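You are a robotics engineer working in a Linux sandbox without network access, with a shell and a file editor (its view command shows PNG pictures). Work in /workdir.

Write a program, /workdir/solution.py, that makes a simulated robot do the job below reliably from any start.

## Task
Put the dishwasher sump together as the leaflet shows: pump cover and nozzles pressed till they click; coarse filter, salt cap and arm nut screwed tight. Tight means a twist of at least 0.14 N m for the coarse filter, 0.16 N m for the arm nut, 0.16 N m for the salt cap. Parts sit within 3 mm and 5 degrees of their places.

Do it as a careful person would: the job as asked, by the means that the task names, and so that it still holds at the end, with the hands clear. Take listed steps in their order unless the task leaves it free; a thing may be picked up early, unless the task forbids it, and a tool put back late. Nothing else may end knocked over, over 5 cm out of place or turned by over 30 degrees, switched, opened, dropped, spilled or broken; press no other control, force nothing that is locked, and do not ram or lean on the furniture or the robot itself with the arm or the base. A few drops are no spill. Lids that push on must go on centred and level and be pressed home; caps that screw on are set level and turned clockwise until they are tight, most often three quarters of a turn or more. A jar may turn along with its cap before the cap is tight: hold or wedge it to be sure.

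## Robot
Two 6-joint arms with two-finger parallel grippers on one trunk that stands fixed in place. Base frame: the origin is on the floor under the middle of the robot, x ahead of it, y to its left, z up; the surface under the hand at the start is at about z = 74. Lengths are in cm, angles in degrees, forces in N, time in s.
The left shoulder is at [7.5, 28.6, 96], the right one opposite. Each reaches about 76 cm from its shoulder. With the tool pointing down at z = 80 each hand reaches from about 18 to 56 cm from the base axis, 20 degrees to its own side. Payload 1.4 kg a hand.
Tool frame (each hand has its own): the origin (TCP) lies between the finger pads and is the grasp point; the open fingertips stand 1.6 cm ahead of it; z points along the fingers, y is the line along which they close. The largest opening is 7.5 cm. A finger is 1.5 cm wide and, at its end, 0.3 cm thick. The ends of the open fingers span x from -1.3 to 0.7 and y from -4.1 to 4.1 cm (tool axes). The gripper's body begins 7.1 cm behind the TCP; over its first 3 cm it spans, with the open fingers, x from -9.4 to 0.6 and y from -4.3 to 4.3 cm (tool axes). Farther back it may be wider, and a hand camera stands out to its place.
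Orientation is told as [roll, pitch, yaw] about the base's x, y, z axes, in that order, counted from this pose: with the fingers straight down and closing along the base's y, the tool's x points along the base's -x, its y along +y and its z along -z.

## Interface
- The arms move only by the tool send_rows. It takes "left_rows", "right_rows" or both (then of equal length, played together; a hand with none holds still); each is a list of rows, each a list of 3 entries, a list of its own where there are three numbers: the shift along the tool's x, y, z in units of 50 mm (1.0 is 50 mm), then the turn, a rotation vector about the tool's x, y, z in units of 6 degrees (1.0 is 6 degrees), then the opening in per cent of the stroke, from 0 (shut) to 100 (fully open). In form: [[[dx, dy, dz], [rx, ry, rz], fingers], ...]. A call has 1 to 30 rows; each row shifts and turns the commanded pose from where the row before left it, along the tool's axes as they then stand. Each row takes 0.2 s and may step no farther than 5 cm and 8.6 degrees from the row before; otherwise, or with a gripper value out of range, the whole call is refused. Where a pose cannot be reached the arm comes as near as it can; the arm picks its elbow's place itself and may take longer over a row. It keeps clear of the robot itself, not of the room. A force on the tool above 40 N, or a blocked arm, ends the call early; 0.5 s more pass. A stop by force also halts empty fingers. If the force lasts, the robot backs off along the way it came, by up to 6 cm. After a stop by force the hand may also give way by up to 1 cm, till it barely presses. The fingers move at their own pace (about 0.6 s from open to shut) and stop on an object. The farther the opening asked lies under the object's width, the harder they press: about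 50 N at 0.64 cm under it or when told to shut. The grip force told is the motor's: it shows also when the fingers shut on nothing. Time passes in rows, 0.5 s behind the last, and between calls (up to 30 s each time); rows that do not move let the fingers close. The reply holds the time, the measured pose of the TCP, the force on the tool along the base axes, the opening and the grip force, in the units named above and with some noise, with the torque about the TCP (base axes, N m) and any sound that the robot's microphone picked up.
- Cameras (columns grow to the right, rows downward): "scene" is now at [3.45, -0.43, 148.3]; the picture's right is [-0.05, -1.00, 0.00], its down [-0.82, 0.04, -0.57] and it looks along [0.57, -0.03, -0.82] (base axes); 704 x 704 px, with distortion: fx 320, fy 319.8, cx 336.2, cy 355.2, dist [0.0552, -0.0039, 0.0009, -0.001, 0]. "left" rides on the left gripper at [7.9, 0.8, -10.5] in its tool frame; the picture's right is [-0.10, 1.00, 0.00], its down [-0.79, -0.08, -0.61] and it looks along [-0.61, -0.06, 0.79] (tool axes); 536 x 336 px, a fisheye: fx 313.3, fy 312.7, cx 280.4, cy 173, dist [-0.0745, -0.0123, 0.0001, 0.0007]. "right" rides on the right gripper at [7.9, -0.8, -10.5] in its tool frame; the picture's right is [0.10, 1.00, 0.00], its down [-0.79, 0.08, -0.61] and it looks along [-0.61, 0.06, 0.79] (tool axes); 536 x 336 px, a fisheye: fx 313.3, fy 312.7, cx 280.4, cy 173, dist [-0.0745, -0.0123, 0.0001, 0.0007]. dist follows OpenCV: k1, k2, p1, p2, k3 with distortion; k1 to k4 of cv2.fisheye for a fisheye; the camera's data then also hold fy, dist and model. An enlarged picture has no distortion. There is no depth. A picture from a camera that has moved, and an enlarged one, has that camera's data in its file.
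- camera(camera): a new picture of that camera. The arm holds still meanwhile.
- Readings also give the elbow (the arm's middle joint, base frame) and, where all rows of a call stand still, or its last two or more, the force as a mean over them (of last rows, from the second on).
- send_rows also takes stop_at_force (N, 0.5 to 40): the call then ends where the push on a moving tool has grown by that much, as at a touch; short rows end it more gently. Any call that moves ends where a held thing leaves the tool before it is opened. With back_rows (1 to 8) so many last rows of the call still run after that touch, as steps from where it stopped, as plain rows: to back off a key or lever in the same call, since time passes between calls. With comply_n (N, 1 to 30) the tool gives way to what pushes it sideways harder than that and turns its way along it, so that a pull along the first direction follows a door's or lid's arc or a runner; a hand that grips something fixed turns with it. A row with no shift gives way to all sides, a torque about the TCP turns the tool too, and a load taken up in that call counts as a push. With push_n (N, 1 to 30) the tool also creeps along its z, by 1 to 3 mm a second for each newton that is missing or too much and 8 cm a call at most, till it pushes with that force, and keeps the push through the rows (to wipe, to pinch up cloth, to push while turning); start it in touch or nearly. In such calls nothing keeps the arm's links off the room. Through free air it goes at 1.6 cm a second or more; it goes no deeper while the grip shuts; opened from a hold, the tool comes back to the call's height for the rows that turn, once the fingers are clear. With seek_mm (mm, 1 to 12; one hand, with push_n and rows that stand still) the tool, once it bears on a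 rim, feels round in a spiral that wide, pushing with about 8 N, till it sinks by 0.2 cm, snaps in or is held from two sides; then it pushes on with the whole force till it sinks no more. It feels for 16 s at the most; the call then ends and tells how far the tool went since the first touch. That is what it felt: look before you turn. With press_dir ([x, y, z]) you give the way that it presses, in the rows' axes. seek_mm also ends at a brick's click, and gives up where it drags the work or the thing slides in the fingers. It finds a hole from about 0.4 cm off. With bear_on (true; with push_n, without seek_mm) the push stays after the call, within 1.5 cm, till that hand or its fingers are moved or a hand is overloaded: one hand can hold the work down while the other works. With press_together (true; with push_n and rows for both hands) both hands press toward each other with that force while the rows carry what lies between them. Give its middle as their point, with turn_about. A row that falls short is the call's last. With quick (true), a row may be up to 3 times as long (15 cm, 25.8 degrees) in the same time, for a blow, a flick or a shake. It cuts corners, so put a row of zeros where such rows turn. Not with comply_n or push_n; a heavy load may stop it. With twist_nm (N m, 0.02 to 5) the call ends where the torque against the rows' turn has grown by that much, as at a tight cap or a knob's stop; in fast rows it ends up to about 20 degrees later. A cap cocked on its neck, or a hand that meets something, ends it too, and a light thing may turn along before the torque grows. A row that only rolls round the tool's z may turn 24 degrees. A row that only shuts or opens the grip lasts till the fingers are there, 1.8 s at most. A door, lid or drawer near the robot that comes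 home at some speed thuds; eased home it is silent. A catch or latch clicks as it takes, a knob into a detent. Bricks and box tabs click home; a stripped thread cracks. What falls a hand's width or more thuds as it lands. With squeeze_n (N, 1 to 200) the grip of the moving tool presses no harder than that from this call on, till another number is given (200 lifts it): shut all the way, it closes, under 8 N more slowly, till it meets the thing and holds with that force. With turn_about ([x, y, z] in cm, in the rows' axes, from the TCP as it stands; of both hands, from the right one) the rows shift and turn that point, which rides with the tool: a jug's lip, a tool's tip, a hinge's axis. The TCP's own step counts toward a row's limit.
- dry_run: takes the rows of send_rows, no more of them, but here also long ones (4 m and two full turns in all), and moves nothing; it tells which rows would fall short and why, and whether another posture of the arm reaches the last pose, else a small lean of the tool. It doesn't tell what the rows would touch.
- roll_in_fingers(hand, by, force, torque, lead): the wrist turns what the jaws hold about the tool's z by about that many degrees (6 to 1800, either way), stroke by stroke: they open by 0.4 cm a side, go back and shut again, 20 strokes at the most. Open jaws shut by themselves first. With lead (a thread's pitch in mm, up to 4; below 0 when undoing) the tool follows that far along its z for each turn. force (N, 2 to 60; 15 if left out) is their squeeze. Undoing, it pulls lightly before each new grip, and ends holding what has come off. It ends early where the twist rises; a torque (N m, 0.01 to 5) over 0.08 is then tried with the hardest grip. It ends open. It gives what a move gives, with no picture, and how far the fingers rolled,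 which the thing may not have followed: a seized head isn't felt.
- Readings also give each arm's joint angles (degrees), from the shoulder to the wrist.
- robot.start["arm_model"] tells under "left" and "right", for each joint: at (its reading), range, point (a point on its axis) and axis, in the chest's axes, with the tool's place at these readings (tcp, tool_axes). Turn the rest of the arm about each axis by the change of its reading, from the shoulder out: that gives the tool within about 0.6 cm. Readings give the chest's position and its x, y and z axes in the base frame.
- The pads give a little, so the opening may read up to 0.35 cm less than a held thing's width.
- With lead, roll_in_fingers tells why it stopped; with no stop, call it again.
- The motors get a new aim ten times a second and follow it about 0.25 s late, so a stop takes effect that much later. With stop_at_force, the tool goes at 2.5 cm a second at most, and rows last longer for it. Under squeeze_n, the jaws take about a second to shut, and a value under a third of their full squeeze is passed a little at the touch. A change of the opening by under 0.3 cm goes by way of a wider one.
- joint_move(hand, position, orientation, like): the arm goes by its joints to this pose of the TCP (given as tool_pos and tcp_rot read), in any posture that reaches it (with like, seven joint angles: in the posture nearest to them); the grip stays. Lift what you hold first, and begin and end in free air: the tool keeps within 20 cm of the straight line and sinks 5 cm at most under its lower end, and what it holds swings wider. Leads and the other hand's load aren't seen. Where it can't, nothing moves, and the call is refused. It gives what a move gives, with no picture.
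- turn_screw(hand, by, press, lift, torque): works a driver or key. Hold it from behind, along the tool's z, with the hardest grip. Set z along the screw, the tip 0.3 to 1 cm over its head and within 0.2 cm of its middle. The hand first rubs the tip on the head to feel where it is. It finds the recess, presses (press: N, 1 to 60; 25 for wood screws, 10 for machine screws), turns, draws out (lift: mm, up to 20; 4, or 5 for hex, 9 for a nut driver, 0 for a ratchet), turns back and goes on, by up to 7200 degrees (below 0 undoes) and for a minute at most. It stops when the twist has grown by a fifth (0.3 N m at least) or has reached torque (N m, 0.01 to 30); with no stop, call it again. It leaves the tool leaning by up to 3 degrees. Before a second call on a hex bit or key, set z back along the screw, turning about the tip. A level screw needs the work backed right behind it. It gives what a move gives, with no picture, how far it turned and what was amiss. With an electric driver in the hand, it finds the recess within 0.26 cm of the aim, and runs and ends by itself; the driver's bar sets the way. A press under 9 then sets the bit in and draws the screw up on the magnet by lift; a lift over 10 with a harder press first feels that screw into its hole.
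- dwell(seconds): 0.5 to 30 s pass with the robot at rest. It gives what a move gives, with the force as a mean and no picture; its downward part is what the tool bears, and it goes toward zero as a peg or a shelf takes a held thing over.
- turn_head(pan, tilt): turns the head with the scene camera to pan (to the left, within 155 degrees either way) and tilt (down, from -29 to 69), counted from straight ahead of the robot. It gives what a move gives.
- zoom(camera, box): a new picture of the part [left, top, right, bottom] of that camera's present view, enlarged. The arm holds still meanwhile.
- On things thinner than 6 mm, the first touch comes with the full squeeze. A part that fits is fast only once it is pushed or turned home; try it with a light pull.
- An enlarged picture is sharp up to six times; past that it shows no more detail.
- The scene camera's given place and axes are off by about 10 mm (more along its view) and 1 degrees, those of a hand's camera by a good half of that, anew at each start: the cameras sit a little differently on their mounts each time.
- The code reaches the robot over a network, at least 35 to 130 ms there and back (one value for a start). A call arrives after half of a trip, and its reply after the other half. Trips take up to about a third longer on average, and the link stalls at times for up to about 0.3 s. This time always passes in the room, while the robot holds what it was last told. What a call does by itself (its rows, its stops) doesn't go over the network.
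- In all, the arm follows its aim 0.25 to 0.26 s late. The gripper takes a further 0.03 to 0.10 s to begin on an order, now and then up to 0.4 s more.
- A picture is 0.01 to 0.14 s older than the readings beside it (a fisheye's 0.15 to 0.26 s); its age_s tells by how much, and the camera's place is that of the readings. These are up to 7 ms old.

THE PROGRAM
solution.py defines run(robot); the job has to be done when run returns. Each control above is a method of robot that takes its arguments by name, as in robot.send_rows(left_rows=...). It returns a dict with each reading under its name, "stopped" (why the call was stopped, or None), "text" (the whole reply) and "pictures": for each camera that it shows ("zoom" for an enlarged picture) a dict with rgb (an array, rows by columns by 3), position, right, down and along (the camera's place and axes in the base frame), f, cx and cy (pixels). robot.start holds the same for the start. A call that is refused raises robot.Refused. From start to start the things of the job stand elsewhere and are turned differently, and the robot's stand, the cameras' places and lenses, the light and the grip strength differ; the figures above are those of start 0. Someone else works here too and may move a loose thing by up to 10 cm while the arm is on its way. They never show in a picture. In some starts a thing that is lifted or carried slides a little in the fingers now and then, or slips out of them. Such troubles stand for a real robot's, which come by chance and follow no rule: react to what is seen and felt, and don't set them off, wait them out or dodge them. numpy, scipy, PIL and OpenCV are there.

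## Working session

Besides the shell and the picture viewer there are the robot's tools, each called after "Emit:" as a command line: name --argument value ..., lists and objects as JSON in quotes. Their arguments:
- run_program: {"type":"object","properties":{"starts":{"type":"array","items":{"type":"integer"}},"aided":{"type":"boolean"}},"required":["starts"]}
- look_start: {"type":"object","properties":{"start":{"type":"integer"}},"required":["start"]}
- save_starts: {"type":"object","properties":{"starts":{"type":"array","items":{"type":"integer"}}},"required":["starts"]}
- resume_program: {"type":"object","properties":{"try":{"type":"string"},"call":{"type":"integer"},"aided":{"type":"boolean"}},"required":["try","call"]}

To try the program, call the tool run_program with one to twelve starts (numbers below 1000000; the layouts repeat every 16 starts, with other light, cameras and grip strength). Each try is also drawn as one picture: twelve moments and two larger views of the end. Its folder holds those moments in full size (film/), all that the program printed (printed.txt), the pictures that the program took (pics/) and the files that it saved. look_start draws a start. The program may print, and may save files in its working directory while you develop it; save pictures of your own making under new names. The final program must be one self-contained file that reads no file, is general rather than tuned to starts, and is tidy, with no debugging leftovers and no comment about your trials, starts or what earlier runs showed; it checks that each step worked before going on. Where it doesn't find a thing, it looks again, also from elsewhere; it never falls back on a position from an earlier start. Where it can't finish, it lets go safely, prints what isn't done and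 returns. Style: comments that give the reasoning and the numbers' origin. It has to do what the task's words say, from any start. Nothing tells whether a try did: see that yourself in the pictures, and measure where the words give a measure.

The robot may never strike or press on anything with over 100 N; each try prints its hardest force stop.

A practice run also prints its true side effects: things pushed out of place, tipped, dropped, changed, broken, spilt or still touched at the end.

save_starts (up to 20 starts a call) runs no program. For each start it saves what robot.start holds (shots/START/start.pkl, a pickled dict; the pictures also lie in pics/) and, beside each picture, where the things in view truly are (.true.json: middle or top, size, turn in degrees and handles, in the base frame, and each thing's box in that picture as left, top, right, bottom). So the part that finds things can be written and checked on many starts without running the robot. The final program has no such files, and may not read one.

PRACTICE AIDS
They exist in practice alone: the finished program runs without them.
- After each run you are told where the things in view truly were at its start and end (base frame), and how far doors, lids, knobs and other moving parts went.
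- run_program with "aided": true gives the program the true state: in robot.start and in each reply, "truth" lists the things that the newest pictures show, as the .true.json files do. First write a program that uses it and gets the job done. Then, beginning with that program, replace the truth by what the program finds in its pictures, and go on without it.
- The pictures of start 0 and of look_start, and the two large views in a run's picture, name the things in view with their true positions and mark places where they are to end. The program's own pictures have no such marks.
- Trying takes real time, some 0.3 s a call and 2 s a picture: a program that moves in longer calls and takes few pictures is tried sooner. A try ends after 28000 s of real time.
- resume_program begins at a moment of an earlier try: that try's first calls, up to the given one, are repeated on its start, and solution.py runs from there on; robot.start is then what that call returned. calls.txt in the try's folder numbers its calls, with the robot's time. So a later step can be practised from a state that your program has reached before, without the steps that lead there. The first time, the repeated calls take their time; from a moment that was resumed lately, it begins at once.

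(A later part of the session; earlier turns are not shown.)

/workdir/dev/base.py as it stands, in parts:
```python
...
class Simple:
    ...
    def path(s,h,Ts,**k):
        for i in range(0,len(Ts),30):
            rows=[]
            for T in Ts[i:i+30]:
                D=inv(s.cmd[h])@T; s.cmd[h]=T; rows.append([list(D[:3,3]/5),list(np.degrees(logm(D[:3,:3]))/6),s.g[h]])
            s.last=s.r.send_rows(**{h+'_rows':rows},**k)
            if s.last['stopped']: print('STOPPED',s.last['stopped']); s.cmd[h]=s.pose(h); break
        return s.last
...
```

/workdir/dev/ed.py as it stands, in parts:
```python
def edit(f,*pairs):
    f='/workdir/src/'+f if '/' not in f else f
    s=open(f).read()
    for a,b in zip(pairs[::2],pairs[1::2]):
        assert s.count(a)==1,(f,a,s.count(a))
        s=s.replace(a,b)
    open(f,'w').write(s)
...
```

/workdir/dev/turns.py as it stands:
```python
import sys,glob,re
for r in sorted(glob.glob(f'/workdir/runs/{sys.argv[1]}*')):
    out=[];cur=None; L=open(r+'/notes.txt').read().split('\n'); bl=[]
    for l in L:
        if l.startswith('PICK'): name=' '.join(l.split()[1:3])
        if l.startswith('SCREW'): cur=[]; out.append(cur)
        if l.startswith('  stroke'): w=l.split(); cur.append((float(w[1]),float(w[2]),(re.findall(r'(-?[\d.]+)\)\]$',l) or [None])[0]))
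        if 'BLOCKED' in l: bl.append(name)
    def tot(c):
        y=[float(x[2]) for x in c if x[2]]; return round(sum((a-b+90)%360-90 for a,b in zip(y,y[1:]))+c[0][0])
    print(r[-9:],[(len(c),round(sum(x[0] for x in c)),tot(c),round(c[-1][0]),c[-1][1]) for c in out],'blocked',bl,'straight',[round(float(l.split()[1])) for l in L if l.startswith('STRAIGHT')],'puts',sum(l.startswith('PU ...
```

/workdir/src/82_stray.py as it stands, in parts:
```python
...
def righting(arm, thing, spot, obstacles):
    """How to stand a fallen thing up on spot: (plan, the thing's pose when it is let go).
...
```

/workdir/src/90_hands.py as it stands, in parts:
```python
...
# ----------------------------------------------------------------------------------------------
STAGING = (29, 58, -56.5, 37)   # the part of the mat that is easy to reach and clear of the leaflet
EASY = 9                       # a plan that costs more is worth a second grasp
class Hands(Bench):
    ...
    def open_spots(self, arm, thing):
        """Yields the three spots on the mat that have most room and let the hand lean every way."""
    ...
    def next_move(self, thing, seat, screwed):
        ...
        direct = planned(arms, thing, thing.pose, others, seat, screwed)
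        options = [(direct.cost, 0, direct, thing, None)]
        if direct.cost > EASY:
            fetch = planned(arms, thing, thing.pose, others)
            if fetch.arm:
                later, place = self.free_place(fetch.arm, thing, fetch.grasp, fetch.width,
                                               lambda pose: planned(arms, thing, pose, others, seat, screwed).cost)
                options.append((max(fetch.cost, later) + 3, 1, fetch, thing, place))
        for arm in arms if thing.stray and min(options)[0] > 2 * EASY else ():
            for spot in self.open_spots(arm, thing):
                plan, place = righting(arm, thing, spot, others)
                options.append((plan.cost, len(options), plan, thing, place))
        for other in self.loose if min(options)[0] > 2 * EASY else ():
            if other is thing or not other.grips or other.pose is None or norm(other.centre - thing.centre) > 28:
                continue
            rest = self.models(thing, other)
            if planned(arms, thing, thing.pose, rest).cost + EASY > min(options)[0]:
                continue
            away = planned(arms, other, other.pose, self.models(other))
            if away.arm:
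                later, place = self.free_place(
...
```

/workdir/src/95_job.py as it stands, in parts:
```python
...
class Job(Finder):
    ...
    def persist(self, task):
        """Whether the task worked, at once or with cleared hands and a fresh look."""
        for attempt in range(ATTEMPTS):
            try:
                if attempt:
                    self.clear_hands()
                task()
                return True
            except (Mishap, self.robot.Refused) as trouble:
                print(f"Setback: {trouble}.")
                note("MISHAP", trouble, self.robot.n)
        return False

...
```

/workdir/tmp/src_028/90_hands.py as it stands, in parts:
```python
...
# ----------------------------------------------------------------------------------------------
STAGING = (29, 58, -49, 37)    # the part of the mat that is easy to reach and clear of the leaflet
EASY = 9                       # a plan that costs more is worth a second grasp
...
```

```bash
cd /workdir && kill -- -$(cat /tmp/bash_jobs.1000/9b9e407dd978/pid) 2>/dev/null; python - <<'E'
import sys; sys.path.insert(0,'dev')
from ed import *
edit('src/90_hands.py','STAGING = (29, 58, -56.5, 37)','STAGING = (29, 58, -49, 37) ',
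'''        for arm in arms if thing.stray and min(options)[0] > 2 * EASY else ():
            for spot in self.open_spots(arm, thing):
                plan, place = righting(arm, thing, spot, others)
                options.append((plan.cost, len(options), plan, thing, place))
''','''        for rank, spots in enumerate(zip(*(self.open_spots(arm, thing) for arm in arms)) if thing.stray else ()):
            for arm, spot in zip(arms, spots) if min(options)[0] > 2 * EASY * (1 + rank) else ():
                plan, place = righting(arm, thing, spot, others)
                options.append((plan.cost, len(options), plan, thing, place))
''')
edit('src/95_job.py','''            except (Mishap, self.robot.Refused) as trouble:
''','''            except (Mishap, self.robot.Refused, ValueError) as trouble:    # the last: a fit with nothing to go on
''')
E
cat src/70_arm.py; timeout 400 python tmp/t8.py 12
```

```text
# ----------------------------------------------------------------------------------------------
# The arms.
# ----------------------------------------------------------------------------------------------
OPEN = 7.5
JOINTS = (0, 1, 3, 4, 5, 6)    # of the seven readings, the third is always zero
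JOINT_STIFFNESS = 100 * np.array([80, 80, 80, 10, 10, 10])    # N cm per radian, from pressing on the sump
DOWN = np.diag([-1.0, 1.0, -1.0])    # the tool's axes at roll, pitch and yaw 0

# A finger, from pictures of it, in sections: z, its x from and to, its y from and to (counted
# outward from half the opening).
FINGER = np.array([(1.7, -0.65, 0.67, -0.04, 0.2), (-1.29, -3.4, 0.8, 0.1, 0.62),
                   (-4.92, -8.0, 0.76, 0.25, 2.16), (-6.7, -10.0, 0.7, 0.3, 2.4)])


class Mishap(Exception):
    """A step went wrong in a way that a fresh look and another try may put right."""


def leaning(yaw, pitch):
    """Tool axes with the fingers leaning out by pitch toward yaw, and closing on the level."""
    return turned(yaw) @ rotation([0, -pitch, 0]) @ DOWN


def between(start, end, stride):
    """Poses along the straight way, no farther apart than stride; 1 cm counts as 2.5 degrees."""
    step = offset(end, start)
    count = int(max(norm(step[:3]), norm(step[3:]) / (2.5 * DEG)) / stride) + 1
    return [nudged(start, step * (index + 1) / count) for index in range(count)]


def finger_outlines(opening):
    shape = Shape(0.1)
    for side, line in itertools.product((-1, 1), (
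            [(0.67, 0.18, 1.445), (0.795, 0.62, -1.29), (0.755, 2.16, -4.92)], [(0.62, 0.02, 1.58), (0.62, 0.15, 1.58)],
            [(0.5, -0.04, 1.6), (-0.63, 0.01, 1.79)], [(-0.78, -0.035, 1.525), (-4.26, 0.16, -2.23)])):
        shape.lines(*[(x, side * (y + opening / 2), z) for x, y, z in line])
    return shape


class ReadingError:
    """Learns from sightings how the true pose of a tool differs from the read one.

    It is a Gaussian process over nudges. Its smooth part holds the scene camera's error (fixed
    in the room), the arm's sag (turning with the shoulder) and the hand camera's error (fixed in
    the tool); its rough part makes the newest sighting nearby count most."""

    def __init__(self, base):
        self.base = base
        self.sightings = []    # read pose, nudge to the seen pose, its covariance

    def _features(self, pose):
        way = pose[:3, 3] - self.base
        shoulder = turned(np.arctan2(way[1], way[0]))
        room = lever(pose[:3, 3] - (50, 0, TABLE)) @ doubt(1.8, 1.0, 0.7, 1.0) ** 0.5
        smooth = np.hstack([room, np.kron(np.diag([0.5, 3 * DEG]), shoulder),
                            np.kron(np.diag([0.1, 0.7 * DEG]), pose[:3, :3])])
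        return smooth, np.r_[pose[:3, 3], 10 * pose[:3, :3].ravel()]

    def _kernel(self, these, those):
        (a, here), (b, there) = (zip(*features) for features in (these, those))
        apart = norm(np.array(here)[:, None] - there, axis=2)
        return np.vstack(a) @ np.vstack(b).T + np.kron(np.exp(-apart / 40), doubt(0.3, 0.3, 0.8, 0.8))

    def learn(self, read, seen, spread):
        place = self._features(read)[1]
        self.sightings = [old for old in self.sightings[-40:] if norm(self._features(old[0])[1] - place) > 2.5]
        self.sightings.append((read, offset(seen, read), spread + doubt(0.005, 0.005, 0.03, 0.03)))
        reads, nudges, spreads = zip(*self.sightings)
        self.known = [self._features(pose) for pose in reads]
        self.inverse = inv(self._kernel(self.known, self.known) + block_diag(*spreads))
        self.weights = self.inverse @ np.concatenate(nudges)

    def nudge(self, read):
        return self._kernel([self._features(read)], self.known) @ self.weights if self.sightings else np.zeros(6)

    def spread(self, read):
        here = [self._features(read)]
        if not self.sightings:
            return self._kernel(here, here)
        link = self._kernel(here, self.known)
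        return self._kernel(here, here) - link @ self.inverse @ link.T


class Arm:
    """One arm with its gripper and camera. Poses are true ones unless they are called read or aim."""

    def __init__(self, robot, side):
        self.robot, self.side = robot, side
        start = robot.start
        self.links, self.chest = start["arm_model"][side], np.array(start["chest position"])
        self.base = (self.chest + self.links["point"][0]) * (1, 1, 0)
        self.error = ReadingError(self.base)
        self.heard = ""
        self._note(start)
        self.aim = self.read          # the commanded pose, from which rows count
        self.astray = False           # whether that is only a guess
        self.lag = np.zeros(6)        # by how much the aim has to lead the reading
        self.thrust = np.zeros(6)     # by how much more it leads in order to press down
        self.opening = OPEN
        self.lens = start["pictures"][side]
        self.mount = inv(self.read) @ told_pose(self.lens)
        self.mat = None               # the mat's tints, as this camera sees them
        self.load, self.hold = None, None    # what is held, and its pose in the tool's frame
        self.grasp = None                    # the tool's pose in the load's frame when it was taken

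    def _note(self, reply):
        self.reply = reply
        axes = Rotation.from_euler("xyz", reply[self.side + "_tcp_rot"], degrees=True).as_matrix() @ DOWN
        self.read = frame(axes, reply[self.side + "_tool_pos"])
        self.width = reply[self.side + "_gripper_width"]
        self.heard += str(reply.get("heard", ""))
        self.force = np.array(reply.get(self.side + "_mean force") or reply[self.side + "_ft_force"])    #dev
        self.twist = reply[self.side + "_ft_torque"][2]    #dev
        if extra(reply): note("  !!", extra(reply))

    @property
    def pose(self):
        return nudged(self.read, self.error.nudge(self.read))

    @property
    def held(self):
        """The pose of the load."""
        return self.pose @ self.hold

    @property
    def yaw(self):
        """Toward where the fingers lean."""
        return np.arctan2(-self.pose[0, 1], self.pose[1, 1])

    def read_for(self, pose):
        read = nudged(pose, -self.error.nudge(self.read))
        for _ in range(2):
            read = nudged(pose, -self.error.nudge(read))
        return read

    def bearing(self, point):
        return np.arctan2(point[1] - self.base[1], point[0] - self.base[0])

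    def posture(self, poses):
        """Shoulder-to-wrist stretch, and the wrist's pitch, yaw and roll, for any number of poses.

        From arm_model: links of 26.4 and 25.2 cm that start 2 cm off the base axis, 7.3 cm on to the
        wrist's yaw axis, 16.7 cm more to the TCP, which lies 4.4 cm off the roll axis."""
        poses = np.asarray(poses)
        origin = poses[..., :3, 3]
        somewhere = origin.reshape(-1, 3)[0]
        nudge = self.error.nudge(poses if poses.ndim == 2 else frame(leaning(self.bearing(somewhere), 0.5), somewhere))
        x, y, z = np.moveaxis(rotation(-nudge[3:]) @ poses[..., :3, :3], -1, 0)
        wrist = origin - nudge[:3] - 16.7 * z - 4.4 * x - self.base
        ahead = unit(wrist * (1, 1, 0))
        along = lambda a, b: (a * b).sum(-1)
        aside = np.cross(UP, ahead)
        lean = np.arctan2(along(z, ahead), -z[..., 2])
        out = along(wrist, ahead) - 7.3 * np.sin(lean) - 2
        rise = wrist[..., 2] + 7.3 * np.cos(lean) - self.chest[2]
        stretch = np.hypot(out, rise)
        cosine = (stretch ** 2 + 25.2 ** 2 - 26.4 ** 2) / (2 * 25.2 * stretch)
        forearm = np.arctan2(rise, out) - np.arccos(np.clip(cosine, -1, 1))
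        return (stretch, forearm - lean + 76.2 * DEG, np.arcsin(np.clip(along(z, aside), -1, 1)),
                np.arctan2(along(x, aside), along(y, aside)))

    def play(self, aims, **options):
        """Sends the aim through these poses. Gives whether a twist that was asked for ended that."""
        for first in range(0, len(aims), 30):
            rows = []
            for aim in aims[first:first + 30]:
                step, self.aim = inv(self.aim) @ aim, aim
                rows.append([(step[:3, 3] / 5).round(6).tolist(), (rotvec(step) / (6 * DEG)).round(6).tolist(),
                             100 * self.opening / OPEN])
            self._note(self.robot.send_rows(**{self.side + "_rows": rows}, **options))
            stopped = self.reply["stopped"]
            if stopped or "out of reach" in self.reply["text"]:
                # The robot has then set the aim back to about where the tool is.
                self.aim, self.lag, self.thrust, self.astray = self.read, np.zeros(6), np.zeros(6), True
                if not stopped or "torque grew" not in stopped:
                    raise Mishap(f"the {self.side} arm fell short: {stopped or 'out of reach'}")
                return True
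        return False

    def renew_aim(self):
        """After a stop the aim is known only roughly; a joint move, in free air, sets it outright."""
        angles = Rotation.from_matrix(self.read[:3, :3] @ DOWN).as_euler("xyz", degrees=True)
        with contextlib.suppress(self.robot.Refused):
            reply = self.robot.joint_move(hand=self.side, position=self.read[:3, 3].tolist(), orientation=angles.tolist(),
                                          like=self.reply[self.side + "_joint angles"])
            self.aim, self.astray = self.read, bool(reply["stopped"])
            self._note(reply)

    def give(self):
        """The lead of the aim at which the fingertips press straight down with 1 N.

        The wrist is much softer than the shoulder, so merely aiming lower would also push outward."""
        moved, columns = np.eye(4), []
        for joint in JOINTS:
            axis, point = moved[:3, :3] @ self.links["axis"][joint], apply(moved, self.links["point"][joint])
            columns.append(np.r_[np.cross(axis, self.read[:3, 3] - self.chest - point), axis])
            turn = rotation(axis * DEG * (self.reply[self.side + "_joint angles"][joint] - self.links["at"][joint]))
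            moved = frame(turn, point - turn @ point) @ moved
        down = -self.read[:3, :3] @ self.pose[2, :3]
        torques = np.array(columns) @ np.r_[down, np.cross(self.read[:3, :3] @ PINCH, down)]
        return torques / JOINT_STIFFNESS @ columns

    def move(self, *poses, stride=3.0, push=0.0, rest=0, **options):
        """Goes through the poses in straight lines, eases into the last and stays for rest rows."""
        self.thrust = push * self.give()
        aims = [self.aim]
        for pose in poses:
            aims += between(aims[-1], nudged(self.read_for(pose), self.lag + self.thrust), stride)
        return self.play(aims[1:-1] + between(aims[-2], aims[-1], 1.0) + rest * aims[-1:], **options)

    def make_up(self, point, across=0.8, height=0.7, turn=0.3):
        """Lets later moves make up these shares of what the last one missed by at the point.

        Part of each miss is chance, and a turn of the hand reverses joints, whose friction then
        upsets the place: so less than the whole is made up, and least of the turn."""
        to_point = lever(point - self.pose[:3, 3])
        miss = to_point @ (offset(self.aim, self.read) - self.thrust - self.lag)
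        self.lag += inv(to_point) @ (miss * (across, across, height, turn, turn, turn))
        most = np.repeat((1.2, 2.5 * DEG), 3)    # more than this is no friction but something in the way
        self.lag = np.clip(self.lag, -most, most)

    def shut(self, pose):
        """Softly: a pad that meets a fixed part first would jolt the arm with the whole squeeze.

        Even so it shakes the joints loose, and about a third of the lag, which was friction, goes."""
        self.lag = 0.65 * self.lag
        self.move(pose)
        self.opening = 0.0
        self.play([self.aim], squeeze_n=22)    # a row that does nothing else waits for the fingers

    def release(self):
        """Takes the strain out of the arm, so that it does not spring away, and opens a little."""
        self.lag = np.zeros(6)
        self.move(self.pose, stride=0.8)
        self.opening, self.load = min(self.width + 2 * PLAY + 0.15, OPEN), None
        self.play([self.aim])

    def look(self, points):
        """An enlarged picture of these points, with the hand itself masked out."""
        tool = self.pose
        local = apply(inv(tool @ self.mount), points)
        view = View(zoomed(self.robot, self.side, self.lens, local), tool @ self.mount)
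        bodies = [list(itertools.product((-10, 0.7), (-9, 9), (-5.8, -9)))]
        for side, index in itertools.product((-1, 1), range(len(FINGER) - 1)):
            bodies.append([(x, side * (y + self.width / 2), row[0])
                           for row in FINGER[index:index + 2] for x in row[1:3] for y in row[3:]])
        for body in bodies:
            cv2.fillConvexPoly(view.blind, cv2.convexHull(view.pixels(apply(tool, body)).astype(np.int32)), 1)
        view.blind, view.mat = cv2.dilate(view.blind, np.ones((7, 7), np.uint8)), self.mat
        return view

    def find_mount(self):
        """Finds where the camera truly sits from how it sees the open fingers."""
        tips = list(itertools.product((-3, 1), (-5, 5), (-3, 3)))
        view = View(zoomed(self.robot, self.side, self.lens, apply(inv(self.mount), tips)), self.mount)
        prior = doubt(0.5, 0.5, 0.6, 0.6)
        prior[:3, :3] += np.outer(self.mount[:3, 2], self.mount[:3, 2])    # 1 cm more along its view
        fit = fitted([view], [(finger_outlines(self.width), np.eye(4))], np.eye(4), prior)
        note(self.side, "mount", fit.quality)
        if fit.quality > 0.6:
            self.mount = inv(fit.pose) @ self.mount
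        return fit.quality > 0.6
12 pump impeller l26->[32. -2.]124 r14->[32.  1.]46 l2 13.8
12 pump cover l53->[52. 36.]156 l43->[32. -2.]48 r0->[34.  1.]0 r3 33.3
12 coarse filter r16->[32.  1.]106 l12->[32. -4.]0 r1 26.1
12 salt cap r20->[32.  1.]90 r4->[32.  1.]18 r2 12.2
12 nozzle arm l80->[52. 36.]109 l7->[49. 36.]0 l6 29.2
12 arm nut r23->[32.  1.]96 l6->[32. -2.]20 r2 11.2
12 green nozzle 1 l29->[32. -2.]121 l9->[32. -2.]5 r3 11.0
```

```bash
cd /workdir && (timeout 500 python tmp/fake.py 12 & timeout 500 python tmp/fake.py 10; wait); cat dev/full.py; cp dev/full.py solution.py; python dev/build.py tmp/tidy.py
```

```text
The sump is put together.
10 1335.7999999999945 644 191
The sump is put together.
12 1355.999999999994 658 196
import sys; sys.path.insert(0,'/workdir/dev')
from lib import *
def run(robot):
    make(Job,robot).run()
unused []
undefined ['trouble']
long [(920, 122), (1291, 121), (1665, 121), (2019, 123), (2079, 121)] 2181 lines
```

Emit:
run_program --starts '[128,129,131,138,139,141,142,143]' --aided true

```text
start 128: the program ran to its end; ended at 1717 s after 908 calls; force stops 0; side effects: none; picture: runs/032_start128/film.png
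truly, at the start (base frame, cm): pump impeller middle [50.5, -33.1, 76.3], turned -122.0 degrees; valve ball middle [42.4, -45.9, 76.0], turned -32.0 degrees; flat sieve middle [38.6, 21.3, 76.0], turned -75.0 degrees; fine filter middle [61.1, 14.2, 77.0], turned -69.0 degrees; thrust ring middle [47.6, -37.7, 75.7], turned -122.0 degrees; nozzle arm middle [61.9, -36.5, 75.0], turned -97.0 degrees; pump cover middle [54.2, 32.6, 75.5], turned -100.0 degrees; coarse filter middle [69.3, 22.9, 77.6], turned -91.0 degrees; arm nut middle [44.9, -42.1, 76.0], turned -122.0 degrees; yellow nozzle middle [39.8, -37.8, 75.6], turned -122.0 degrees; green nozzle middle [45.2, -29.4, 75.6], turned -122.0 degrees; green nozzle middle [37.2, -42.0, 75.6], turned -122.0 degrees; yellow nozzle middle [42.5, -33.6, 75.6], turned -122.0 degrees; salt cap middle [69.5, -41.3, 74.9], turned -96.0 degrees; peg board middle [44.6, -37.8, 74.9], turned -122.0 degrees; sieve rest middle [38.3, 22.5, 74.7], turned -75.0 degrees
truly, at the end (base frame, cm): pump impeller middle [51.2, 1.8, 76.2], turned -80.0 degrees; valve ball middle [45.4, 2.5, 76.5], turned 7.0 degrees; flat sieve middle [49.1, -4.0, 79.8], turned -90.0 degrees; fine filter middle [48.6, -4.5, 78.4], turned -89.0 degrees; thrust ring middle [50.8, -10.8, 83.4], turned -79.0 degrees; nozzle arm middle [50.8, -10.8, 84.8], turned -88.0 degrees; pump cover middle [51.2, 1.8, 77.3], turned -89.0 degrees; coarse filter middle [48.5, -4.5, 79.7], turned 80.0 degrees; arm nut middle [50.8, -10.8, 86.7], turned -52.0 degrees; yellow nozzle middle [51.1, -19.3, 85.4], turned -100.0 degrees; green nozzle middle [50.7, -6.0, 85.4], turned -92.0 degrees; green nozzle middle [50.9, -15.6, 85.4], turned -80.0 degrees; yellow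 nozzle middle [50.6, -2.3, 85.4], turned -83.0 degrees; salt cap middle [45.0, -17.8, 80.2], turned 165.0 degrees; marker ball middle [42.0, 55.0, 76.5], turned -90.0 degrees; brass thumb nut middle [44.5, 49.5, 75.7], turned -90.0 degrees
The sump is put together.

start 129: the program ran to its end; ended at 1758 s after 934 calls; force stops 0; side effects: none; picture: runs/032_start129/film.png
truly, at the start (base frame, cm): pump impeller middle [38.2, -27.7, 76.3], turned -54.0 degrees; valve ball middle [47.1, -40.0, 76.0], turned 36.0 degrees; flat sieve middle [39.1, 18.4, 76.0], turned -80.0 degrees; fine filter middle [56.9, 11.4, 77.0], turned -103.0 degrees; thrust ring middle [41.3, -32.1, 75.7], turned -54.0 degrees; nozzle arm middle [60.3, -36.1, 75.0], turned -68.0 degrees; pump cover middle [60.2, 35.3, 75.5], turned -88.0 degrees; coarse filter middle [56.9, 19.6, 77.6], turned -60.0 degrees; arm nut middle [44.4, -36.3, 76.0], turned -54.0 degrees; yellow nozzle middle [38.6, -39.4, 75.6], turned -54.0 degrees; green nozzle middle [32.7, -31.3, 75.6], turned -54.0 degrees; green nozzle middle [41.5, -43.4, 75.6], turned -54.0 degrees; yellow nozzle middle [35.7, -35.3, 75.6], turned -54.0 degrees; salt cap middle [69.7, -50.4, 74.9], turned -90.0 degrees; brass thumb nut middle [44.5, 49.5, 75.7], turned -90.0 degrees; marker ball middle [42.0, 55.0, 76.5], turned -90.0 degrees
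truly, at the end (base frame, cm): pump impeller middle [51.2, 1.8, 76.2], turned 6.0 degrees; valve ball middle [45.4, 2.5, 76.5], turned 65.0 degrees; flat sieve middle [49.0, -4.1, 79.8], turned -90.0 degrees; fine filter middle [48.5, -4.6, 78.4], turned -116.0 degrees; thrust ring middle [50.8, -10.8, 83.4], turned -25.0 degrees; nozzle arm middle [50.8, -10.8, 84.8], turned -89.0 degrees; pump cover middle [51.2, 1.8, 77.3], turned -91.0 degrees; coarse filter middle [48.5, -4.5, 79.7], turned 80.0 degrees; arm nut middle [50.8, -10.8, 86.7], turned 4.0 degrees; yellow nozzle middle [50.7, -2.3, 85.4], turned -5.0 degrees; green nozzle middle [50.9, -15.6, 85.4], turned -46.0 degrees; green nozzle middle [50.7, -6.0, 85.4], turned -5.0 degrees; yellow nozzle middle [50.9, -19.3, 85.4], turned -36.0 degrees; salt cap middle [45.0, -17.8, 80.2], turned 155.0 degrees; peg board middle [40.3, -35.0, 74.9], turned -54.0 degrees; marker ball middle [42.0, 55.0, 76.5], turned -90.0 degrees
The sump is put together.

start 131: the program ran to its end; ended at 1767 s after 928 calls; force stops 0; side effects: none; picture: runs/032_start131/film.png
truly, at the start (base frame, cm): pump impeller middle [38.3, -30.4, 76.3], turned -84.0 degrees; valve ball middle [39.8, -45.5, 76.0], turned 6.0 degrees; flat sieve middle [38.2, 20.3, 76.0], turned -104.0 degrees; fine filter middle [60.7, 15.3, 77.0], turned -93.0 degrees; thrust ring middle [38.8, -35.8, 75.7], turned -84.0 degrees; nozzle arm middle [64.8, -34.7, 75.0], turned -86.0 degrees; pump cover middle [73.0, 21.4, 75.5], turned -105.0 degrees; coarse filter middle [56.6, 23.4, 77.6], turned -72.0 degrees; arm nut middle [39.3, -40.9, 76.0], turned -84.0 degrees; yellow nozzle middle [32.8, -40.7, 75.6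], turned -84.0 degrees; green nozzle middle [31.8, -30.7, 75.6], turned -84.0 degrees; green nozzle middle [33.3, -45.7, 75.6], turned -84.0 degrees; yellow nozzle middle [32.3, -35.7, 75.6], turned -84.0 degrees; salt cap middle [66.6, -51.8, 74.9], turned -72.0 degrees; sieve rest middle [38.5, 21.5, 74.7], turned -104.0 degrees; peg board middle [36.5, -37.8, 74.9], turned -84.0 degrees
truly, at the end (base frame, cm): pump impeller middle [51.2, 1.8, 76.2], turned -26.0 degrees; valve ball middle [45.4, 2.5, 76.5], turned 57.0 degrees; flat sieve middle [49.0, -4.0, 79.8], turned -90.0 degrees; fine filter middle [48.5, -4.6, 78.4], turned -115.0 degrees; thrust ring middle [50.8, -10.8, 83.4], turned -53.0 degrees; nozzle arm middle [50.8, -10.8, 84.8], turned -89.0 degrees; pump cover middle [51.2, 1.8, 77.3], turned -88.0 degrees; coarse filter middle [48.5, -4.5, 79.7], turned 79.0 degrees; arm nut middle [50.8, -10.8, 86.7], turned -16.0 degrees; yellow nozzle middle [50.9, -19.3, 85.4], turned -55.0 degrees; green nozzle middle [50.9, -15.7, 85.4], turned -78.0 degrees; green nozzle middle [50.7, -6.0, 85.4], turned -36.0 degrees; yellow nozzle middle [50.7, -2.3, 85.4], turned 16.0 degrees; salt cap middle [45.0, -17.8, 80.2], turned 141.0 degrees; peg board middle [36.5, -37.7, 74.9], turned -84.0 degrees; marker ball middle [42.0, 55.0, 76.5], turned -90.0 degrees
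The sump is put together.

start 138: the program ran to its end; ended at 1777 s after 940 calls; force stops 0; side effects: none; picture: runs/032_start138/film.png
truly, at the start (base frame, cm): pump impeller middle [41.2, -30.1, 76.3], turned -82.0 degrees; valve ball middle [43.3, -45.1, 76.0], turned 8.0 degrees; flat sieve middle [38.2, 23.4, 76.0], turned -59.0 degrees; fine filter middle [64.0, 10.0, 77.0], turned -84.0 degrees; thrust ring middle [41.9, -35.4, 75.7], turned -82.0 degrees; nozzle arm middle [57.4, -34.9, 75.0], turned -91.0 degrees; pump cover middle [62.3, 31.1, 75.5], turned -85.0 degrees; coarse filter middle [65.1, 17.9, 77.6], turned -104.0 degrees; arm nut middle [42.7, -40.6, 76.0], turned -82.0 degrees; yellow nozzle middle [36.1, -40.6, 75.6], turned -82.0 degrees; green nozzle middle [34.7, -30.7, 75.6], turned -82.0 degrees; green nozzle middle [36.8, -45.5, 75.6], turned -82.0 degrees; yellow nozzle middle [35.4, -35.6, 75.6], turned -82.0 degrees; salt cap middle [72.6, -47.6, 74.9], turned -106.0 degrees; sieve rest middle [37.5, 24.5, 74.7], turned -59.0 degrees; peg board middle [39.7, -37.5, 74.9], turned -82.0 degrees
truly, at the end (base frame, cm): pump impeller middle [51.2, 1.8, 76.2], turned -42.0 degrees; valve ball middle [45.4, 2.5, 76.5], turned 52.0 degrees; flat sieve middle [49.0, -4.0, 79.8], turned -90.0 degrees; fine filter middle [48.5, -4.5, 78.4], turned -105.0 degrees; thrust ring middle [50.8, -10.8, 83.4], turned -50.0 degrees; nozzle arm middle [50.8, -10.8, 84.8], turned -88.0 degrees; pump cover middle [51.2, 1.8, 77.3], turned -88.0 degrees; coarse filter middle [48.5, -4.5, 79.7], turned 81.0 degrees; arm nut middle [50.8, -10.8, 86.7], turned -13.0 degrees; yellow nozzle middle [51.1, -19.3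, 85.4], turned -43.0 degrees; green nozzle middle [50.6, -6.0, 85.4], turned -68.0 degrees; green nozzle middle [51.0, -15.6, 85.4], turned -41.0 degrees; yellow nozzle middle [50.5, -2.3, 85.4], turned -61.0 degrees; salt cap middle [45.0, -17.8, 80.2], turned 161.0 degrees; peg board middle [39.6, -37.5, 74.9], turned -82.0 degrees; marker ball middle [42.0, 55.0, 76.5], turned -90.0 degrees
Setback: the pump cover is not where it was.
The sump is put together.

start 139: the program ran to its end; ended at 1840 s after 994 calls; force stops 0; side effects: none; picture: runs/032_start139/film.png
truly, at the start (base frame, cm): pump impeller middle [35.2, -29.8, 76.3], turned -53.0 degrees; valve ball middle [44.4, -42.0, 76.0], turned 37.0 degrees; flat sieve middle [42.5, 22.0, 76.0], turned -120.0 degrees; fine filter middle [62.1, 9.1, 77.0], turned -93.0 degrees; thrust ring middle [38.5, -34.1, 75.7], turned -53.0 degrees; nozzle arm middle [62.2, -35.5, 75.0], turned -103.0 degrees; pump cover middle [60.6, 28.2, 75.5], turned -62.0 degrees; coarse filter middle [69.1, 23.8, 77.6], turned -105.0 degrees; arm nut middle [41.6, -38.3, 76.0], turned -53.0 degrees; yellow nozzle middle [35.9, -41.5, 75.6], turned -53.0 degrees; green nozzle middle [29.9, -33.5, 75.6], turned -53.0 degrees; green nozzle middle [38.9, -45.5, 75.6], turned -53.0 degrees; yellow nozzle middle [32.9, -37.5, 75.6], turned -53.0 degrees; salt cap middle [51.8, -53.7, 74.9], turned -94.0 degrees; peg board middle [37.6, -37.1, 74.9], turned -53.0 degrees; sieve rest middle [43.1, 23.1, 74.7], turned -120.0 degrees
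truly, at the end (base frame, cm): pump impeller middle [51.2, 1.8, 76.2], turned 36.0 degrees; valve ball middle [45.4, 2.5, 76.5], turned 67.0 degrees; flat sieve middle [49.1, -4.0, 79.8], turned -90.0 degrees; fine filter middle [48.5, -4.6, 78.4], turned -116.0 degrees; thrust ring middle [50.8, -10.8, 83.4], turned -23.0 degrees; nozzle arm middle [50.8, -10.8, 84.8], turned -90.0 degrees; pump cover middle [51.2, 1.8, 77.3], turned -88.0 degrees; coarse filter middle [48.5, -4.5, 79.7], turned 79.0 degrees; arm nut middle [50.8, -10.8, 86.7], turned 5.0 degrees; yellow nozzle middle [50.8, -2.3, 85.4], turned 17.0 degrees; green nozzle middle [50.8, -6.1, 85.4], turned -32.0 degrees; green nozzle middle [50.8, -15.7, 85.4], turned -2.0 degrees; yellow nozzle middle [50.8, -19.3, 85.4], turned -29.0 degrees; salt cap middle [45.0, -17.8, 80.2], turned 165.0 degrees; peg board middle [37.5, -37.0, 74.9], turned -53.0 degrees; marker ball middle [42.0, 55.0, 76.5], turned -90.0 degrees
The sump is put together.

start 141: the program ran to its end; ended at 1689 s after 913 calls; force stops 0; side effects: none; picture: runs/032_start141/film.png
truly, at the start (base frame, cm): pump impeller middle [48.0, -29.8, 76.3], turned -108.0 degrees; valve ball middle [43.4, -44.3, 76.0], turned -18.0 degrees; flat sieve middle [38.3, 18.9, 76.0], turned -81.0 degrees; fine filter middle [64.2, 10.0, 77.0], turned -61.0 degrees; thrust ring middle [46.3, -34.9, 75.7], turned -108.0 degrees; nozzle arm middle [62.7, -28.0, 75.0], turned -120.0 degrees; pump cover middle [56.1, 27.6, 75.5], turned -109.0 degrees; coarse filter middle [52.0, 15.1, 77.6], turned -89.0 degrees; arm nut middle [44.8, -39.9, 76.0], turned -108.0 degrees; yellow nozzle middle [38.8, -37.1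, 75.6], turned -108.0 degrees; green nozzle middle [41.9, -27.5, 75.6], turned -108.0 degrees; green nozzle middle [37.3, -41.8, 75.6], turned -108.0 degrees; yellow nozzle middle [40.3, -32.3, 75.6], turned -108.0 degrees; salt cap middle [64.1, -45.4, 74.9], turned -69.0 degrees; peg board middle [43.4, -35.9, 74.9], turned -108.0 degrees; sieve rest middle [38.2, 20.2, 74.7], turned -81.0 degrees
truly, at the end (base frame, cm): pump impeller middle [51.2, 1.8, 76.2], turned -75.0 degrees; valve ball middle [45.4, 2.5, 76.5], turned 11.0 degrees; flat sieve middle [49.0, -4.0, 79.8], turned -90.0 degrees; fine filter middle [48.5, -4.5, 78.4], turned -82.0 degrees; thrust ring middle [50.8, -10.8, 83.4], turned -71.0 degrees; nozzle arm middle [50.8, -10.8, 84.8], turned -89.0 degrees; pump cover middle [51.2, 1.8, 77.3], turned -90.0 degrees; coarse filter middle [48.5, -4.5, 79.7], turned 80.0 degrees; arm nut middle [50.8, -10.8, 86.7], turned -40.0 degrees; yellow nozzle middle [50.9, -19.3, 85.4], turned -91.0 degrees; green nozzle middle [50.7, -6.0, 85.4], turned -82.0 degrees; green nozzle middle [50.8, -15.6, 85.4], turned -73.0 degrees; yellow nozzle middle [50.7, -2.3, 85.4], turned -79.0 degrees; salt cap middle [45.0, -17.8, 80.2], turned 170.0 degrees; marker ball middle [42.0, 55.0, 76.5], turned -90.0 degrees; peg board middle [43.3, -35.9, 74.9], turned -108.0 degrees
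The sump is put together.

start 142: the program ran to its end; ended at 1804 s after 923 calls; force stops 0; side effects: none; picture: runs/032_start142/film.png
truly, at the start (base frame, cm): pump impeller middle [38.9, -31.5, 76.3], turned -53.0 degrees; valve ball middle [48.1, -43.6, 76.0], turned 37.0 degrees; flat sieve middle [37.2, 18.1, 76.0], turned -92.0 degrees; fine filter middle [49.4, 15.9, 77.0], turned -104.0 degrees; thrust ring middle [42.1, -35.8, 75.7], turned -53.0 degrees; nozzle arm middle [56.6, -35.8, 75.0], turned -91.0 degrees; pump cover middle [58.4, 30.1, 75.5], turned -104.0 degrees; coarse filter middle [65.0, 21.2, 77.6], turned -101.0 degrees; arm nut middle [45.3, -40.0, 76.0], turned -53.0 degrees; yellow nozzle middle [39.6, -43.2, 75.6], turned -53.0 degrees; green nozzle middle [33.5, -35.2, 75.6], turned -53.0 degrees; green nozzle middle [42.6, -47.2, 75.6], turned -53.0 degrees; yellow nozzle middle [36.5, -39.2, 75.6], turned -53.0 degrees; salt cap middle [58.6, -56.0, 74.9], turned -73.0 degrees; sieve rest middle [37.2, 19.4, 74.7], turned -92.0 degrees; peg board middle [41.2, -38.8, 74.9], turned -53.0 degrees
truly, at the end (base frame, cm): pump impeller middle [51.2, 1.8, 76.2], turned -25.0 degrees; valve ball middle [45.4, 2.5, 76.5], turned 74.0 degrees; flat sieve middle [49.1, -4.0, 79.8], turned -90.0 degrees; fine filter middle [48.5, -4.6, 78.4], turned -123.0 degrees; thrust ring middle [50.8, -10.8, 83.4], turned -14.0 degrees; nozzle arm middle [50.8, -10.8, 84.8], turned -92.0 degrees; pump cover middle [51.2, 1.8, 77.3], turned -90.0 degrees; coarse filter middle [48.5, -4.5, 79.7], turned 18.0 degrees; arm nut middle [50.8, -10.8, 86.7], turned 16.0 degrees; yellow nozzle middle [51.0, -2.3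, 85.4], turned 1.0 degrees; green nozzle middle [50.9, -6.0, 85.4], turned -58.0 degrees; green nozzle middle [50.6, -15.6, 85.4], turned -16.0 degrees; yellow nozzle middle [50.5, -19.3, 85.4], turned -34.0 degrees; salt cap middle [45.0, -17.8, 80.2], turned -178.0 degrees; peg board middle [41.2, -38.7, 74.9], turned -53.0 degrees; marker ball middle [42.0, 55.0, 76.5], turned -90.0 degrees
Setback: the nozzle arm is not where it was.
Setback: the nozzle arm is not where it was.
The sump is put together.

start 143: the program ran to its end; ended at 1851 s after 974 calls; force stops 0; side effects: none; picture: runs/032_start143/film.png
truly, at the start (base frame, cm): pump impeller middle [47.4, -31.0, 76.3], turned -80.0 degrees; valve ball middle [50.0, -46.0, 76.0], turned 10.0 degrees; flat sieve middle [37.2, 24.2, 76.0], turned -86.0 degrees; fine filter middle [64.8, 5.7, 77.0], turned -81.0 degrees; thrust ring middle [48.3, -36.3, 75.7], turned -80.0 degrees; nozzle arm middle [57.6, -34.9, 75.0], turned -91.0 degrees; pump cover middle [70.1, 26.9, 75.5], turned -124.0 degrees; coarse filter middle [59.1, 23.6, 77.6], turned -130.0 degrees; arm nut middle [49.2, -41.5, 76.0], turned -80.0 degrees; yellow nozzle middle [42.6, -41.7, 75.6], turned -80.0 degrees; green nozzle middle [40.9, -31.9, 75.6], turned -80.0 degrees; green nozzle middle [43.5, -46.6, 75.6], turned -80.0 degrees; yellow nozzle middle [41.8, -36.8, 75.6], turned -80.0 degrees; salt cap middle [73.6, -43.2, 74.9], turned -105.0 degrees; sieve rest middle [37.1, 25.4, 74.7], turned -86.0 degrees; brass thumb nut middle [44.5, 49.5, 75.7], turned -90.0 degrees
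truly, at the end (base frame, cm): pump impeller middle [51.2, 1.8, 76.2], turned -38.0 degrees; valve ball middle [45.4, 2.5, 76.5], turned 50.0 degrees; flat sieve middle [49.0, -4.0, 79.8], turned -90.0 degrees; fine filter middle [48.6, -4.6, 78.4], turned -115.0 degrees; thrust ring middle [50.8, -10.8, 83.4], turned -50.0 degrees; nozzle arm middle [50.8, -10.8, 84.8], turned -88.0 degrees; pump cover middle [51.2, 1.8, 77.3], turned -92.0 degrees; coarse filter middle [48.5, -4.5, 79.7], turned 80.0 degrees; arm nut middle [50.8, -10.8, 86.7], turned -11.0 degrees; yellow nozzle middle [51.1, -19.3, 85.4], turned -53.0 degrees; green nozzle middle [50.6, -6.0, 85.4], turned -42.0 degrees; green nozzle middle [51.0, -15.6, 85.4], turned -38.0 degrees; yellow nozzle middle [50.5, -2.3, 85.4], turned -30.0 degrees; salt cap middle [45.0, -17.8, 80.2], turned 142.0 degrees; marker ball middle [42.0, 55.0, 76.5], turned -90.0 degrees; brass thumb nut middle [44.5, 49.5, 75.7], turned -90.0 degrees
Setback: the fine filter is not where it was.
The sump is put together.
```

```bash
cd /workdir; python dev/turns.py 032; grep -n "leaflet" runs/032_*/notes.txt | cut -c1-200; awk '/PICK coarse/,/CK.*salt cap/' runs/032_start142/notes.txt | cut -c1-220
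```

```text
_start128 [(8, 484, 481, 0, 0.0), (6, 481, 481, 0, -0.1), (23, 2099, 2102, 0, 0.04)] blocked [] straight [0, 0, -1, 1, -2] puts 2
_start129 [(8, 482, 481, 0, -0.01), (6, 495, 495, 0, -0.1), (23, 2098, 2100, 0, 0.05)] blocked [] straight [-1, -3, 0, -2, -3, 0, -1] puts 1
_start131 [(8, 481, 480, 0, -0.01), (6, 478, 479, 0, -0.03), (22, 2093, 2100, 0, 0.08)] blocked [] straight [-1, -2, -3, 0, 0, -1] puts 3
_start138 [(8, 482, 479, 0, 0.0), (6, 481, 481, 0, -0.01), (23, 2097, 2099, 0, 0.0)] blocked [] straight [1, 0, 2, 0, -2] puts 1
_start139 [(8, 483, 482, 0, -0.03), (6, 479, 480, 0, -0.05), (23, 2099, 2098, 1, 0.04)] blocked ['coarse filter', 'yellow nozzle'] straight [0, -3, 2, 2, -3, 0, 0] puts 2
_start141 [(8, 483, 481, 0, -0.04), (6, 480, 480, 0, -0.04), (23, 2101, 2101, 0, -0.08)] blocked [] straight [0, 0, -2, -3, -1, -3, 0] puts 0
_start142 [(8, 539, 541, 0, -0.04), (6, 473, 475, 1, 0.0), (23, 2098, 2099, 0, 0.04)] blocked [] straight [1, 1, -2, 1, -5, 2] puts 0
_start143 [(8, 481, 482, 0, 0.04), (6, 483, 481, 1, -0.06), (23, 2107, 2099, 0, 0.06)] blocked ['coarse filter'] straight [0, 0, -2, 0, -2] puts 3
runs/032_start128/notes.txt:3:leaflet [(np.float64(0.78), array([76., -7.]), -85), (np.float64(0.57), array([86., -5.]), -88)]
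runs/032_start129/notes.txt:3:leaflet [(np.float64(0.8), array([74., -4.]), -89), (np.float64(0.46), array([88., -3.]), -89)]
runs/032_start131/notes.txt:3:leaflet [(np.float64(0.78), array([ 82., -12.]), -101), (np.float64(0.51), array([ 86., -12.]), -107)]
runs/032_start138/notes.txt:3:leaflet [(np.float64(0.81), array([ 77., -18.]), -75), (np.float64(0.51), array([ 75., -18.]), -67)]
runs/032_start139/notes.txt:3:leaflet [(np.float64(0.83), array([76., -3.]), -86), (np.float64(0.46), array([ 86., -10.]), -90)]
runs/032_start141/notes.txt:3:leaflet [(np.float64(0.76), array([ 83., -16.]), -92), (np.float64(0.49), array([ 86., -17.]), -83)]
runs/032_start142/notes.txt:3:leaflet [(np.float64(0.62), array([ 75., -21.]), -73), (np.float64(0.55), array([ 73., -21.]), -68)]
runs/032_start143/notes.txt:3:leaflet [(np.float64(0.79), array([82., -9.]), -90), (np.float64(0.53), array([86., -9.]), -95)]
PICK coarse filter left 2.888 33.0 [64.2  20.94 74.  ]
  sight coarse filter 0.846 476 [ 0.44  0.26  0.16 -0.13 -0.18  0.22]
  sight coarse filter 0.816 503 [ 0.02  0.05  0.02 -0.04 -0.    0.53]
  shut 3.93 4.0 0 [-0.04 -0.04 -0.03  0.1  -0.01 -0.34]
  load coarse filter 0.833 457 [ 0.03 -0.07 -0.09 -0.4  -0.28  0.  ] 3.89
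  load coarse filter 0.855 458 [-0.01 -0.    0.03  0.04  0.06  0.06] 3.89
  sight sump 0.747 641 [-0.06 -0.08  0.26 -0.37  0.2  -0.09]
   sink 7.00 [-0.02 -0.02  7.21  0.28 -0.03  0.03]
   sink 6.35 [ 0.03 -0.04  6.45  0.16 -0.1   0.06]
  load coarse filter 0.866 461 [0.   0.   0.   0.12 0.   0.17] 3.89
  sight sump 0.748 588 [ 0.02  0.07  0.01 -0.03  0.34  0.09]
   sink 6.00 [-0.06 -0.08  5.78 -0.12 -0.15  0.15]
   sink 5.75 [-0.04 -0.03  5.79 -0.13 -0.14  0.05]
   sink 5.00 [ 0.05 -0.09  5.28 -0.25 -0.31  0.18]
   hole 5.275
   sink 4.90 [-0.04 -0.    4.82 -0.09 -0.1   0.1 ]
   hole 4.824
   sink 2.55 [ 0.03 -0.02  2.63 -0.34 -0.07  0.19]
   sink 1.90 [-0.04  0.07  1.9   0.06  0.11  0.17]
  load coarse filter 0.885 314 [ 0.    0.   -0.   -0.1   0.12 -0.17] 3.89
  sight sump 0.721 635 [ 0.01 -0.01  0.1  -0.21  0.12 -0.22]
   sink 1.55 [-0.08  0.05  1.43  0.33  0.35  0.24]
   sink 1.30 [-0.01  0.05  1.28  0.3   0.26  0.23]
   sink 0.55 [ 0.21 -0.14  0.83  0.02 -0.27 -0.11]
   bear 3 [ 0.11 -0.22  0.73 -0.28  0.1  -0.52] [-0.6  0.7  3.6]
   start [  0.16  -0.29   0.78   0.04  -0.12 -20.43] 0.0
   start [  0.06  -0.27   0.87  -0.68  -0.22 -40.66] 0.06
   start [ -0.13  -0.1    0.81  -0.46   0.19 -61.12] 0.07
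   bear -4 [0.15 0.18 0.92 0.22 0.05 0.01] [ 2.74 -1.93 -2.05]
SCREW 30.0 10.0
  sight sump 0.716 441 [-0.19 -0.04  0.12 -0.07  0.42 -0.08]
  placed coarse filter 0.816 308 [ 0.01 -0.05 -0.05  0.09  0.13 -0.44]
  shut 3.92 4.0 0 [ 0.09 -0.06  0.16  0.01 -0.38 -0.03]
  stroke 17.793 0.08 [-3.2  3.2 -2.2] 3.89 [([48.5, -4.5, 80.3], [76.6, 83.9], 0, -179.0)]
  shut 0.7 0.75 1 [ 0.01 -0.09 -0.17 -0.16 -0.08 -0.12]
  stroke 89.251 0.07 [-4.1  3.   0.8] 0.7 [([48.5, -4.5, 80.2], [76.5, 83.8], 0, 92.0)]
  shut 3.92 4.0 2 [-0.03 -0.12 -0.06 -0.27 -0.14  0.14]
  stroke 89.57 0.08 [-3.2  1.9  0.8] 3.89 [([48.5, -4.5, 80.1], [76.4, 83.7], 0, 2.0)]
  shut 0.7 0.75 1 [-0.02 -0.12 -0.03 -0.35 -0.07 -0.08]
  stroke 91.102 0.05 [-4.9  3.  -0.3] 0.7 [([48.5, -4.5, 80.0], [76.3, 83.6], 0, -89.0)]
  shut 3.9 4.0 0 [-0.01 -0.12  0.02 -0.17 -0.07 -0.24]
  stroke 88.946 0.08 [-5.8  3.8 -0.4] 3.89 [([48.5, -4.5, 79.9], [76.2, 83.5], 0, -178.0)]
  shut 0.68 0.75 0 [-0.09 -0.11 -0.04 -0.38 -0.04 -0.21]
  stroke 90.45 0.05 [ 3.9 -2.9 -0.5] 0.68 [([48.5, -4.5, 79.8], [76.1, 83.4], 0, 91.0)]
  sight sump 0.864 427 [-0.17 -0.18 -0.11  0.07 -0.06  0.01]
  placed coarse filter 0.868 277 [ 0.02 -0.01 -0.14 -0.   -0.02 -0.22]
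  shut 3.92 4.0 1 [ 0.11  0.05 -0.14  0.13 -0.2   0.1 ]
  !! ['stopped in row 17 (left hand): the torque grew by the amount asked; the commanded pose is now the measured one']
  stroke 72.221 0.0 [ 0.6 -0.5  0.7] 3.89 [([48.5, -4.5, 79.7], [76.0, 83.3], 0, 18.0)]
  shut 3.92 4.0 0 [-0.    0.08 -0.01  0.1  -0.06 -0.11]
  !! ['stopped in row 3 (left hand): the torque grew by the amount asked; the commanded pose is now the measured one']
  stroke -0.096 -0.04 [-0.5  0.6  0. ] 3.89 [([48.5, -4.5, 79.7], [76.0, 83.3], 0, 18.0)]
  sight sump 0.719 464 [ 0.12  0.15  0.07 -0.01 -0.05  0.21]
  placed coarse filter 0.831 287 [ 0.   -0.    0.08 -0.07  0.21  0.14]
SEATED coarse filter [ 0.03 -0.04  0.04] [-0.07  0.21  0.  ] [([48.5, -4.5, 79.7], [76.0, 83.3], 0, 18.0)]
CK 315 salt cap t=765 cpu=134 sim=0
```

```bash
cd /workdir && awk '/CK.* nozzle arm t/,/CK.*arm nut/' runs/032_start142/notes.txt | cut -c1-260 | head -50; ls runs/032_start142 | grep -i nozzlearm | head
```

```text
CK 438 nozzle arm t=981 cpu=164 sim=0
options [(np.float64(0.9), 'nozzle arm')]
PICK nozzle arm right 0.931 18.0 [ 56.05 -35.99  74.  ]
  sight nozzle arm 0.512 574 [ 0.79 -1.7  -0.57 -1.08 -2.83 -0.65]
MISHAP the nozzle arm is not where it was 443
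options [(np.float64(1.6), 'nozzle arm')]
PICK nozzle arm right 1.585 21.0 [ 56.05 -35.99  74.  ]
  sight nozzle arm 0.503 559 [ 0.51 -1.59 -0.44 -0.88 -2.09 -0.52]
MISHAP the nozzle arm is not where it was 449
   clue 453 [50.61 35.83 74.78] 0.11[51.9 39.2 76.1]126 0.11[55.2 39.8 76. ]129 0.10[52.9 39.3 76. ]133 true [([56.7, -41.1, 75.0], 0)]
   clue 454 [64.27 34.4  74.72] 0.06[66.5 37.8 75.6]47 0.06[62.3 38.3 73.2]52 0.05[66.4 38.2 75.4]131 true [([56.7, -41.1, 75.0], 0)]
   clue 455 [38.98 37.05 74.81] 0.18[39.1 41.3 73.9]64 0.17[39.1 40.8 75.3]115 0.16[38.8 40.4 75.5]63 true [([56.7, -41.1, 75.0], 0)]
   clue 456 [52.52 24.75 74.8 ] 0.02[49.3 24.9 72.7]109 0.02[49.3 25.5 72.7]71 0.02[49.2 24.3 72.8]70 true [([56.7, -41.1, 75.0], 0)]
   clue 457 [ 58.73 -41.26  74.74] 0.88[ 56.2 -41.3  74.9]0 0.88[ 56.2 -41.3  75. ]0 0.88[ 56.3 -41.3  74.8]1 true [([56.7, -41.1, 75.0], 0)]
   hand 459 [ 56.17 -41.25  75.  ] 0.86[ 56.3 -41.2  74.9]1 0.85[ 56.3 -41.2  74.9]1 0.85[ 56.3 -41.2  74.9]1 true [([56.7, -41.1, 75.0], 0)]
   hand 461 [ 56.17 -41.25  75.  ] 0.82[ 56.  -41.3  75. ]0 0.81[ 56.  -41.3  75. ]0 0.81[ 56.  -41.3  75. ]0 true [([56.7, -41.1, 75.0], 0)]
FOUND nozzle arm [ 55.95 -41.29  74.92] 0.0 [([56.7, -41.1, 75.0], [74.0, 76.0], 0, -91.0)]
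options [(np.float64(1.1), 'nozzle arm')]
PICK nozzle arm right 1.07 21.0 [ 55.95 -41.29  73.92]
  sight nozzle arm 0.829 576 [ 0.34  0.08 -0.03 -0.39 -0.51 -0.19]
  sight nozzle arm 0.808 564 [ 0.08 -0.03  0.11 -0.32 -0.19 -0.04]
  shut 3.25 3.35 0 [ 0.01  0.03  0.1  -0.08  0.02  0.04]
  load nozzle arm 0.952 520 [ 0.01  0.06 -0.01  0.25 -0.27  0.01] 3.23
  load nozzle arm 0.942 521 [-0.    0.    0.    0.08 -0.17  0.03] 3.23
  sight sump 0.708 900 [-0.06  0.06  0.05 -0.01  0.16  0.3 ]
   sink 4.90 [ 0.05 -0.09  5.15  0.06 -0.01 -0.11]
   sink 4.25 [-0.04 -0.01  4.24 -0.06  0.1  -0.01]
  load nozzle arm 0.947 521 [ 0.    0.    0.    0.01 -0.07  0.02] 3.23
  sight sump 0.798 748 [-0.04 -0.03 -0.05 -0.11  0.34 -0.26]
   sink 3.90 [ 0.07 -0.04  4.02  0.14 -0.24  0.05]
   sink 3.65 [-0.1   0.08  3.53  0.01 -0.13  0.21]
   sink 3.50 [-0.08  0.01  3.36 -0.13  0.16  0.07]
   sink 2.90 [ 0.11  0.07  3.17 -0.01 -0.01  0.1 ]
   hole 3.168
   sink 2.80 [-0.07  0.08  2.68 -0.13  0.09  0.16]
   hole 2.677
  load nozzle arm 0.894 520 [-0.   -0.01  0.   -0.06  0.01 -0.03] 3.23
  sight sump 0.703 719 [ 0.01  0.02  0.01  0.01  0.32 -0.05]
   sink 2.60 [-0.11 -0.06  2.52 -0.14  0.08  0.14]
   sink 2.35 [-0.05 -0.02  2.31 -0.16  0.2   0.14]
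   sink 1.60 [ 0.2   0.09  2.09  0.01 -0.27  0.08]
   hole 2.093
   sink 1.50 [ 0.22  0.07  2.09  0.3  -0.93  0.07]
   hole 2.088
   bear 2 [-0.05 -0.13  0.95 -0.08  0.25 -0.34] [-5.8 -3.4 -1.4]
   hole 0.95
   sink 0.60 [-0.05 -0.05  0.58 -0.08  0.26 -0.35]
   sink 0.30 [-0.02 -0.03  0.48  0.02  0.18 -0.31]
   sink -0.15 [ 0.01 -0.01  0.09  0.05 -0.01 -0.31]
  sight sump 0.702 559 [ 0.05 -0.16  0.08 -0.01 -0.11 -0.13]
fit_0443_126_nozzlearm.jpg
fit_0449_127_nozzlearm.jpg
fit_0463_128_nozzlearm.jpg
fit_0465_129_nozzlearm.jpg
fit_0471_130_nozzlearm.jpg
fit_0473_131_nozzlearm.jpg
fit_0477_134_nozzlearm.jpg
fit_0484_137_nozzlearm.jpg
fit_0499_142_nozzlearm.jpg
fit_0727_169_nozzlearm.jpg
```

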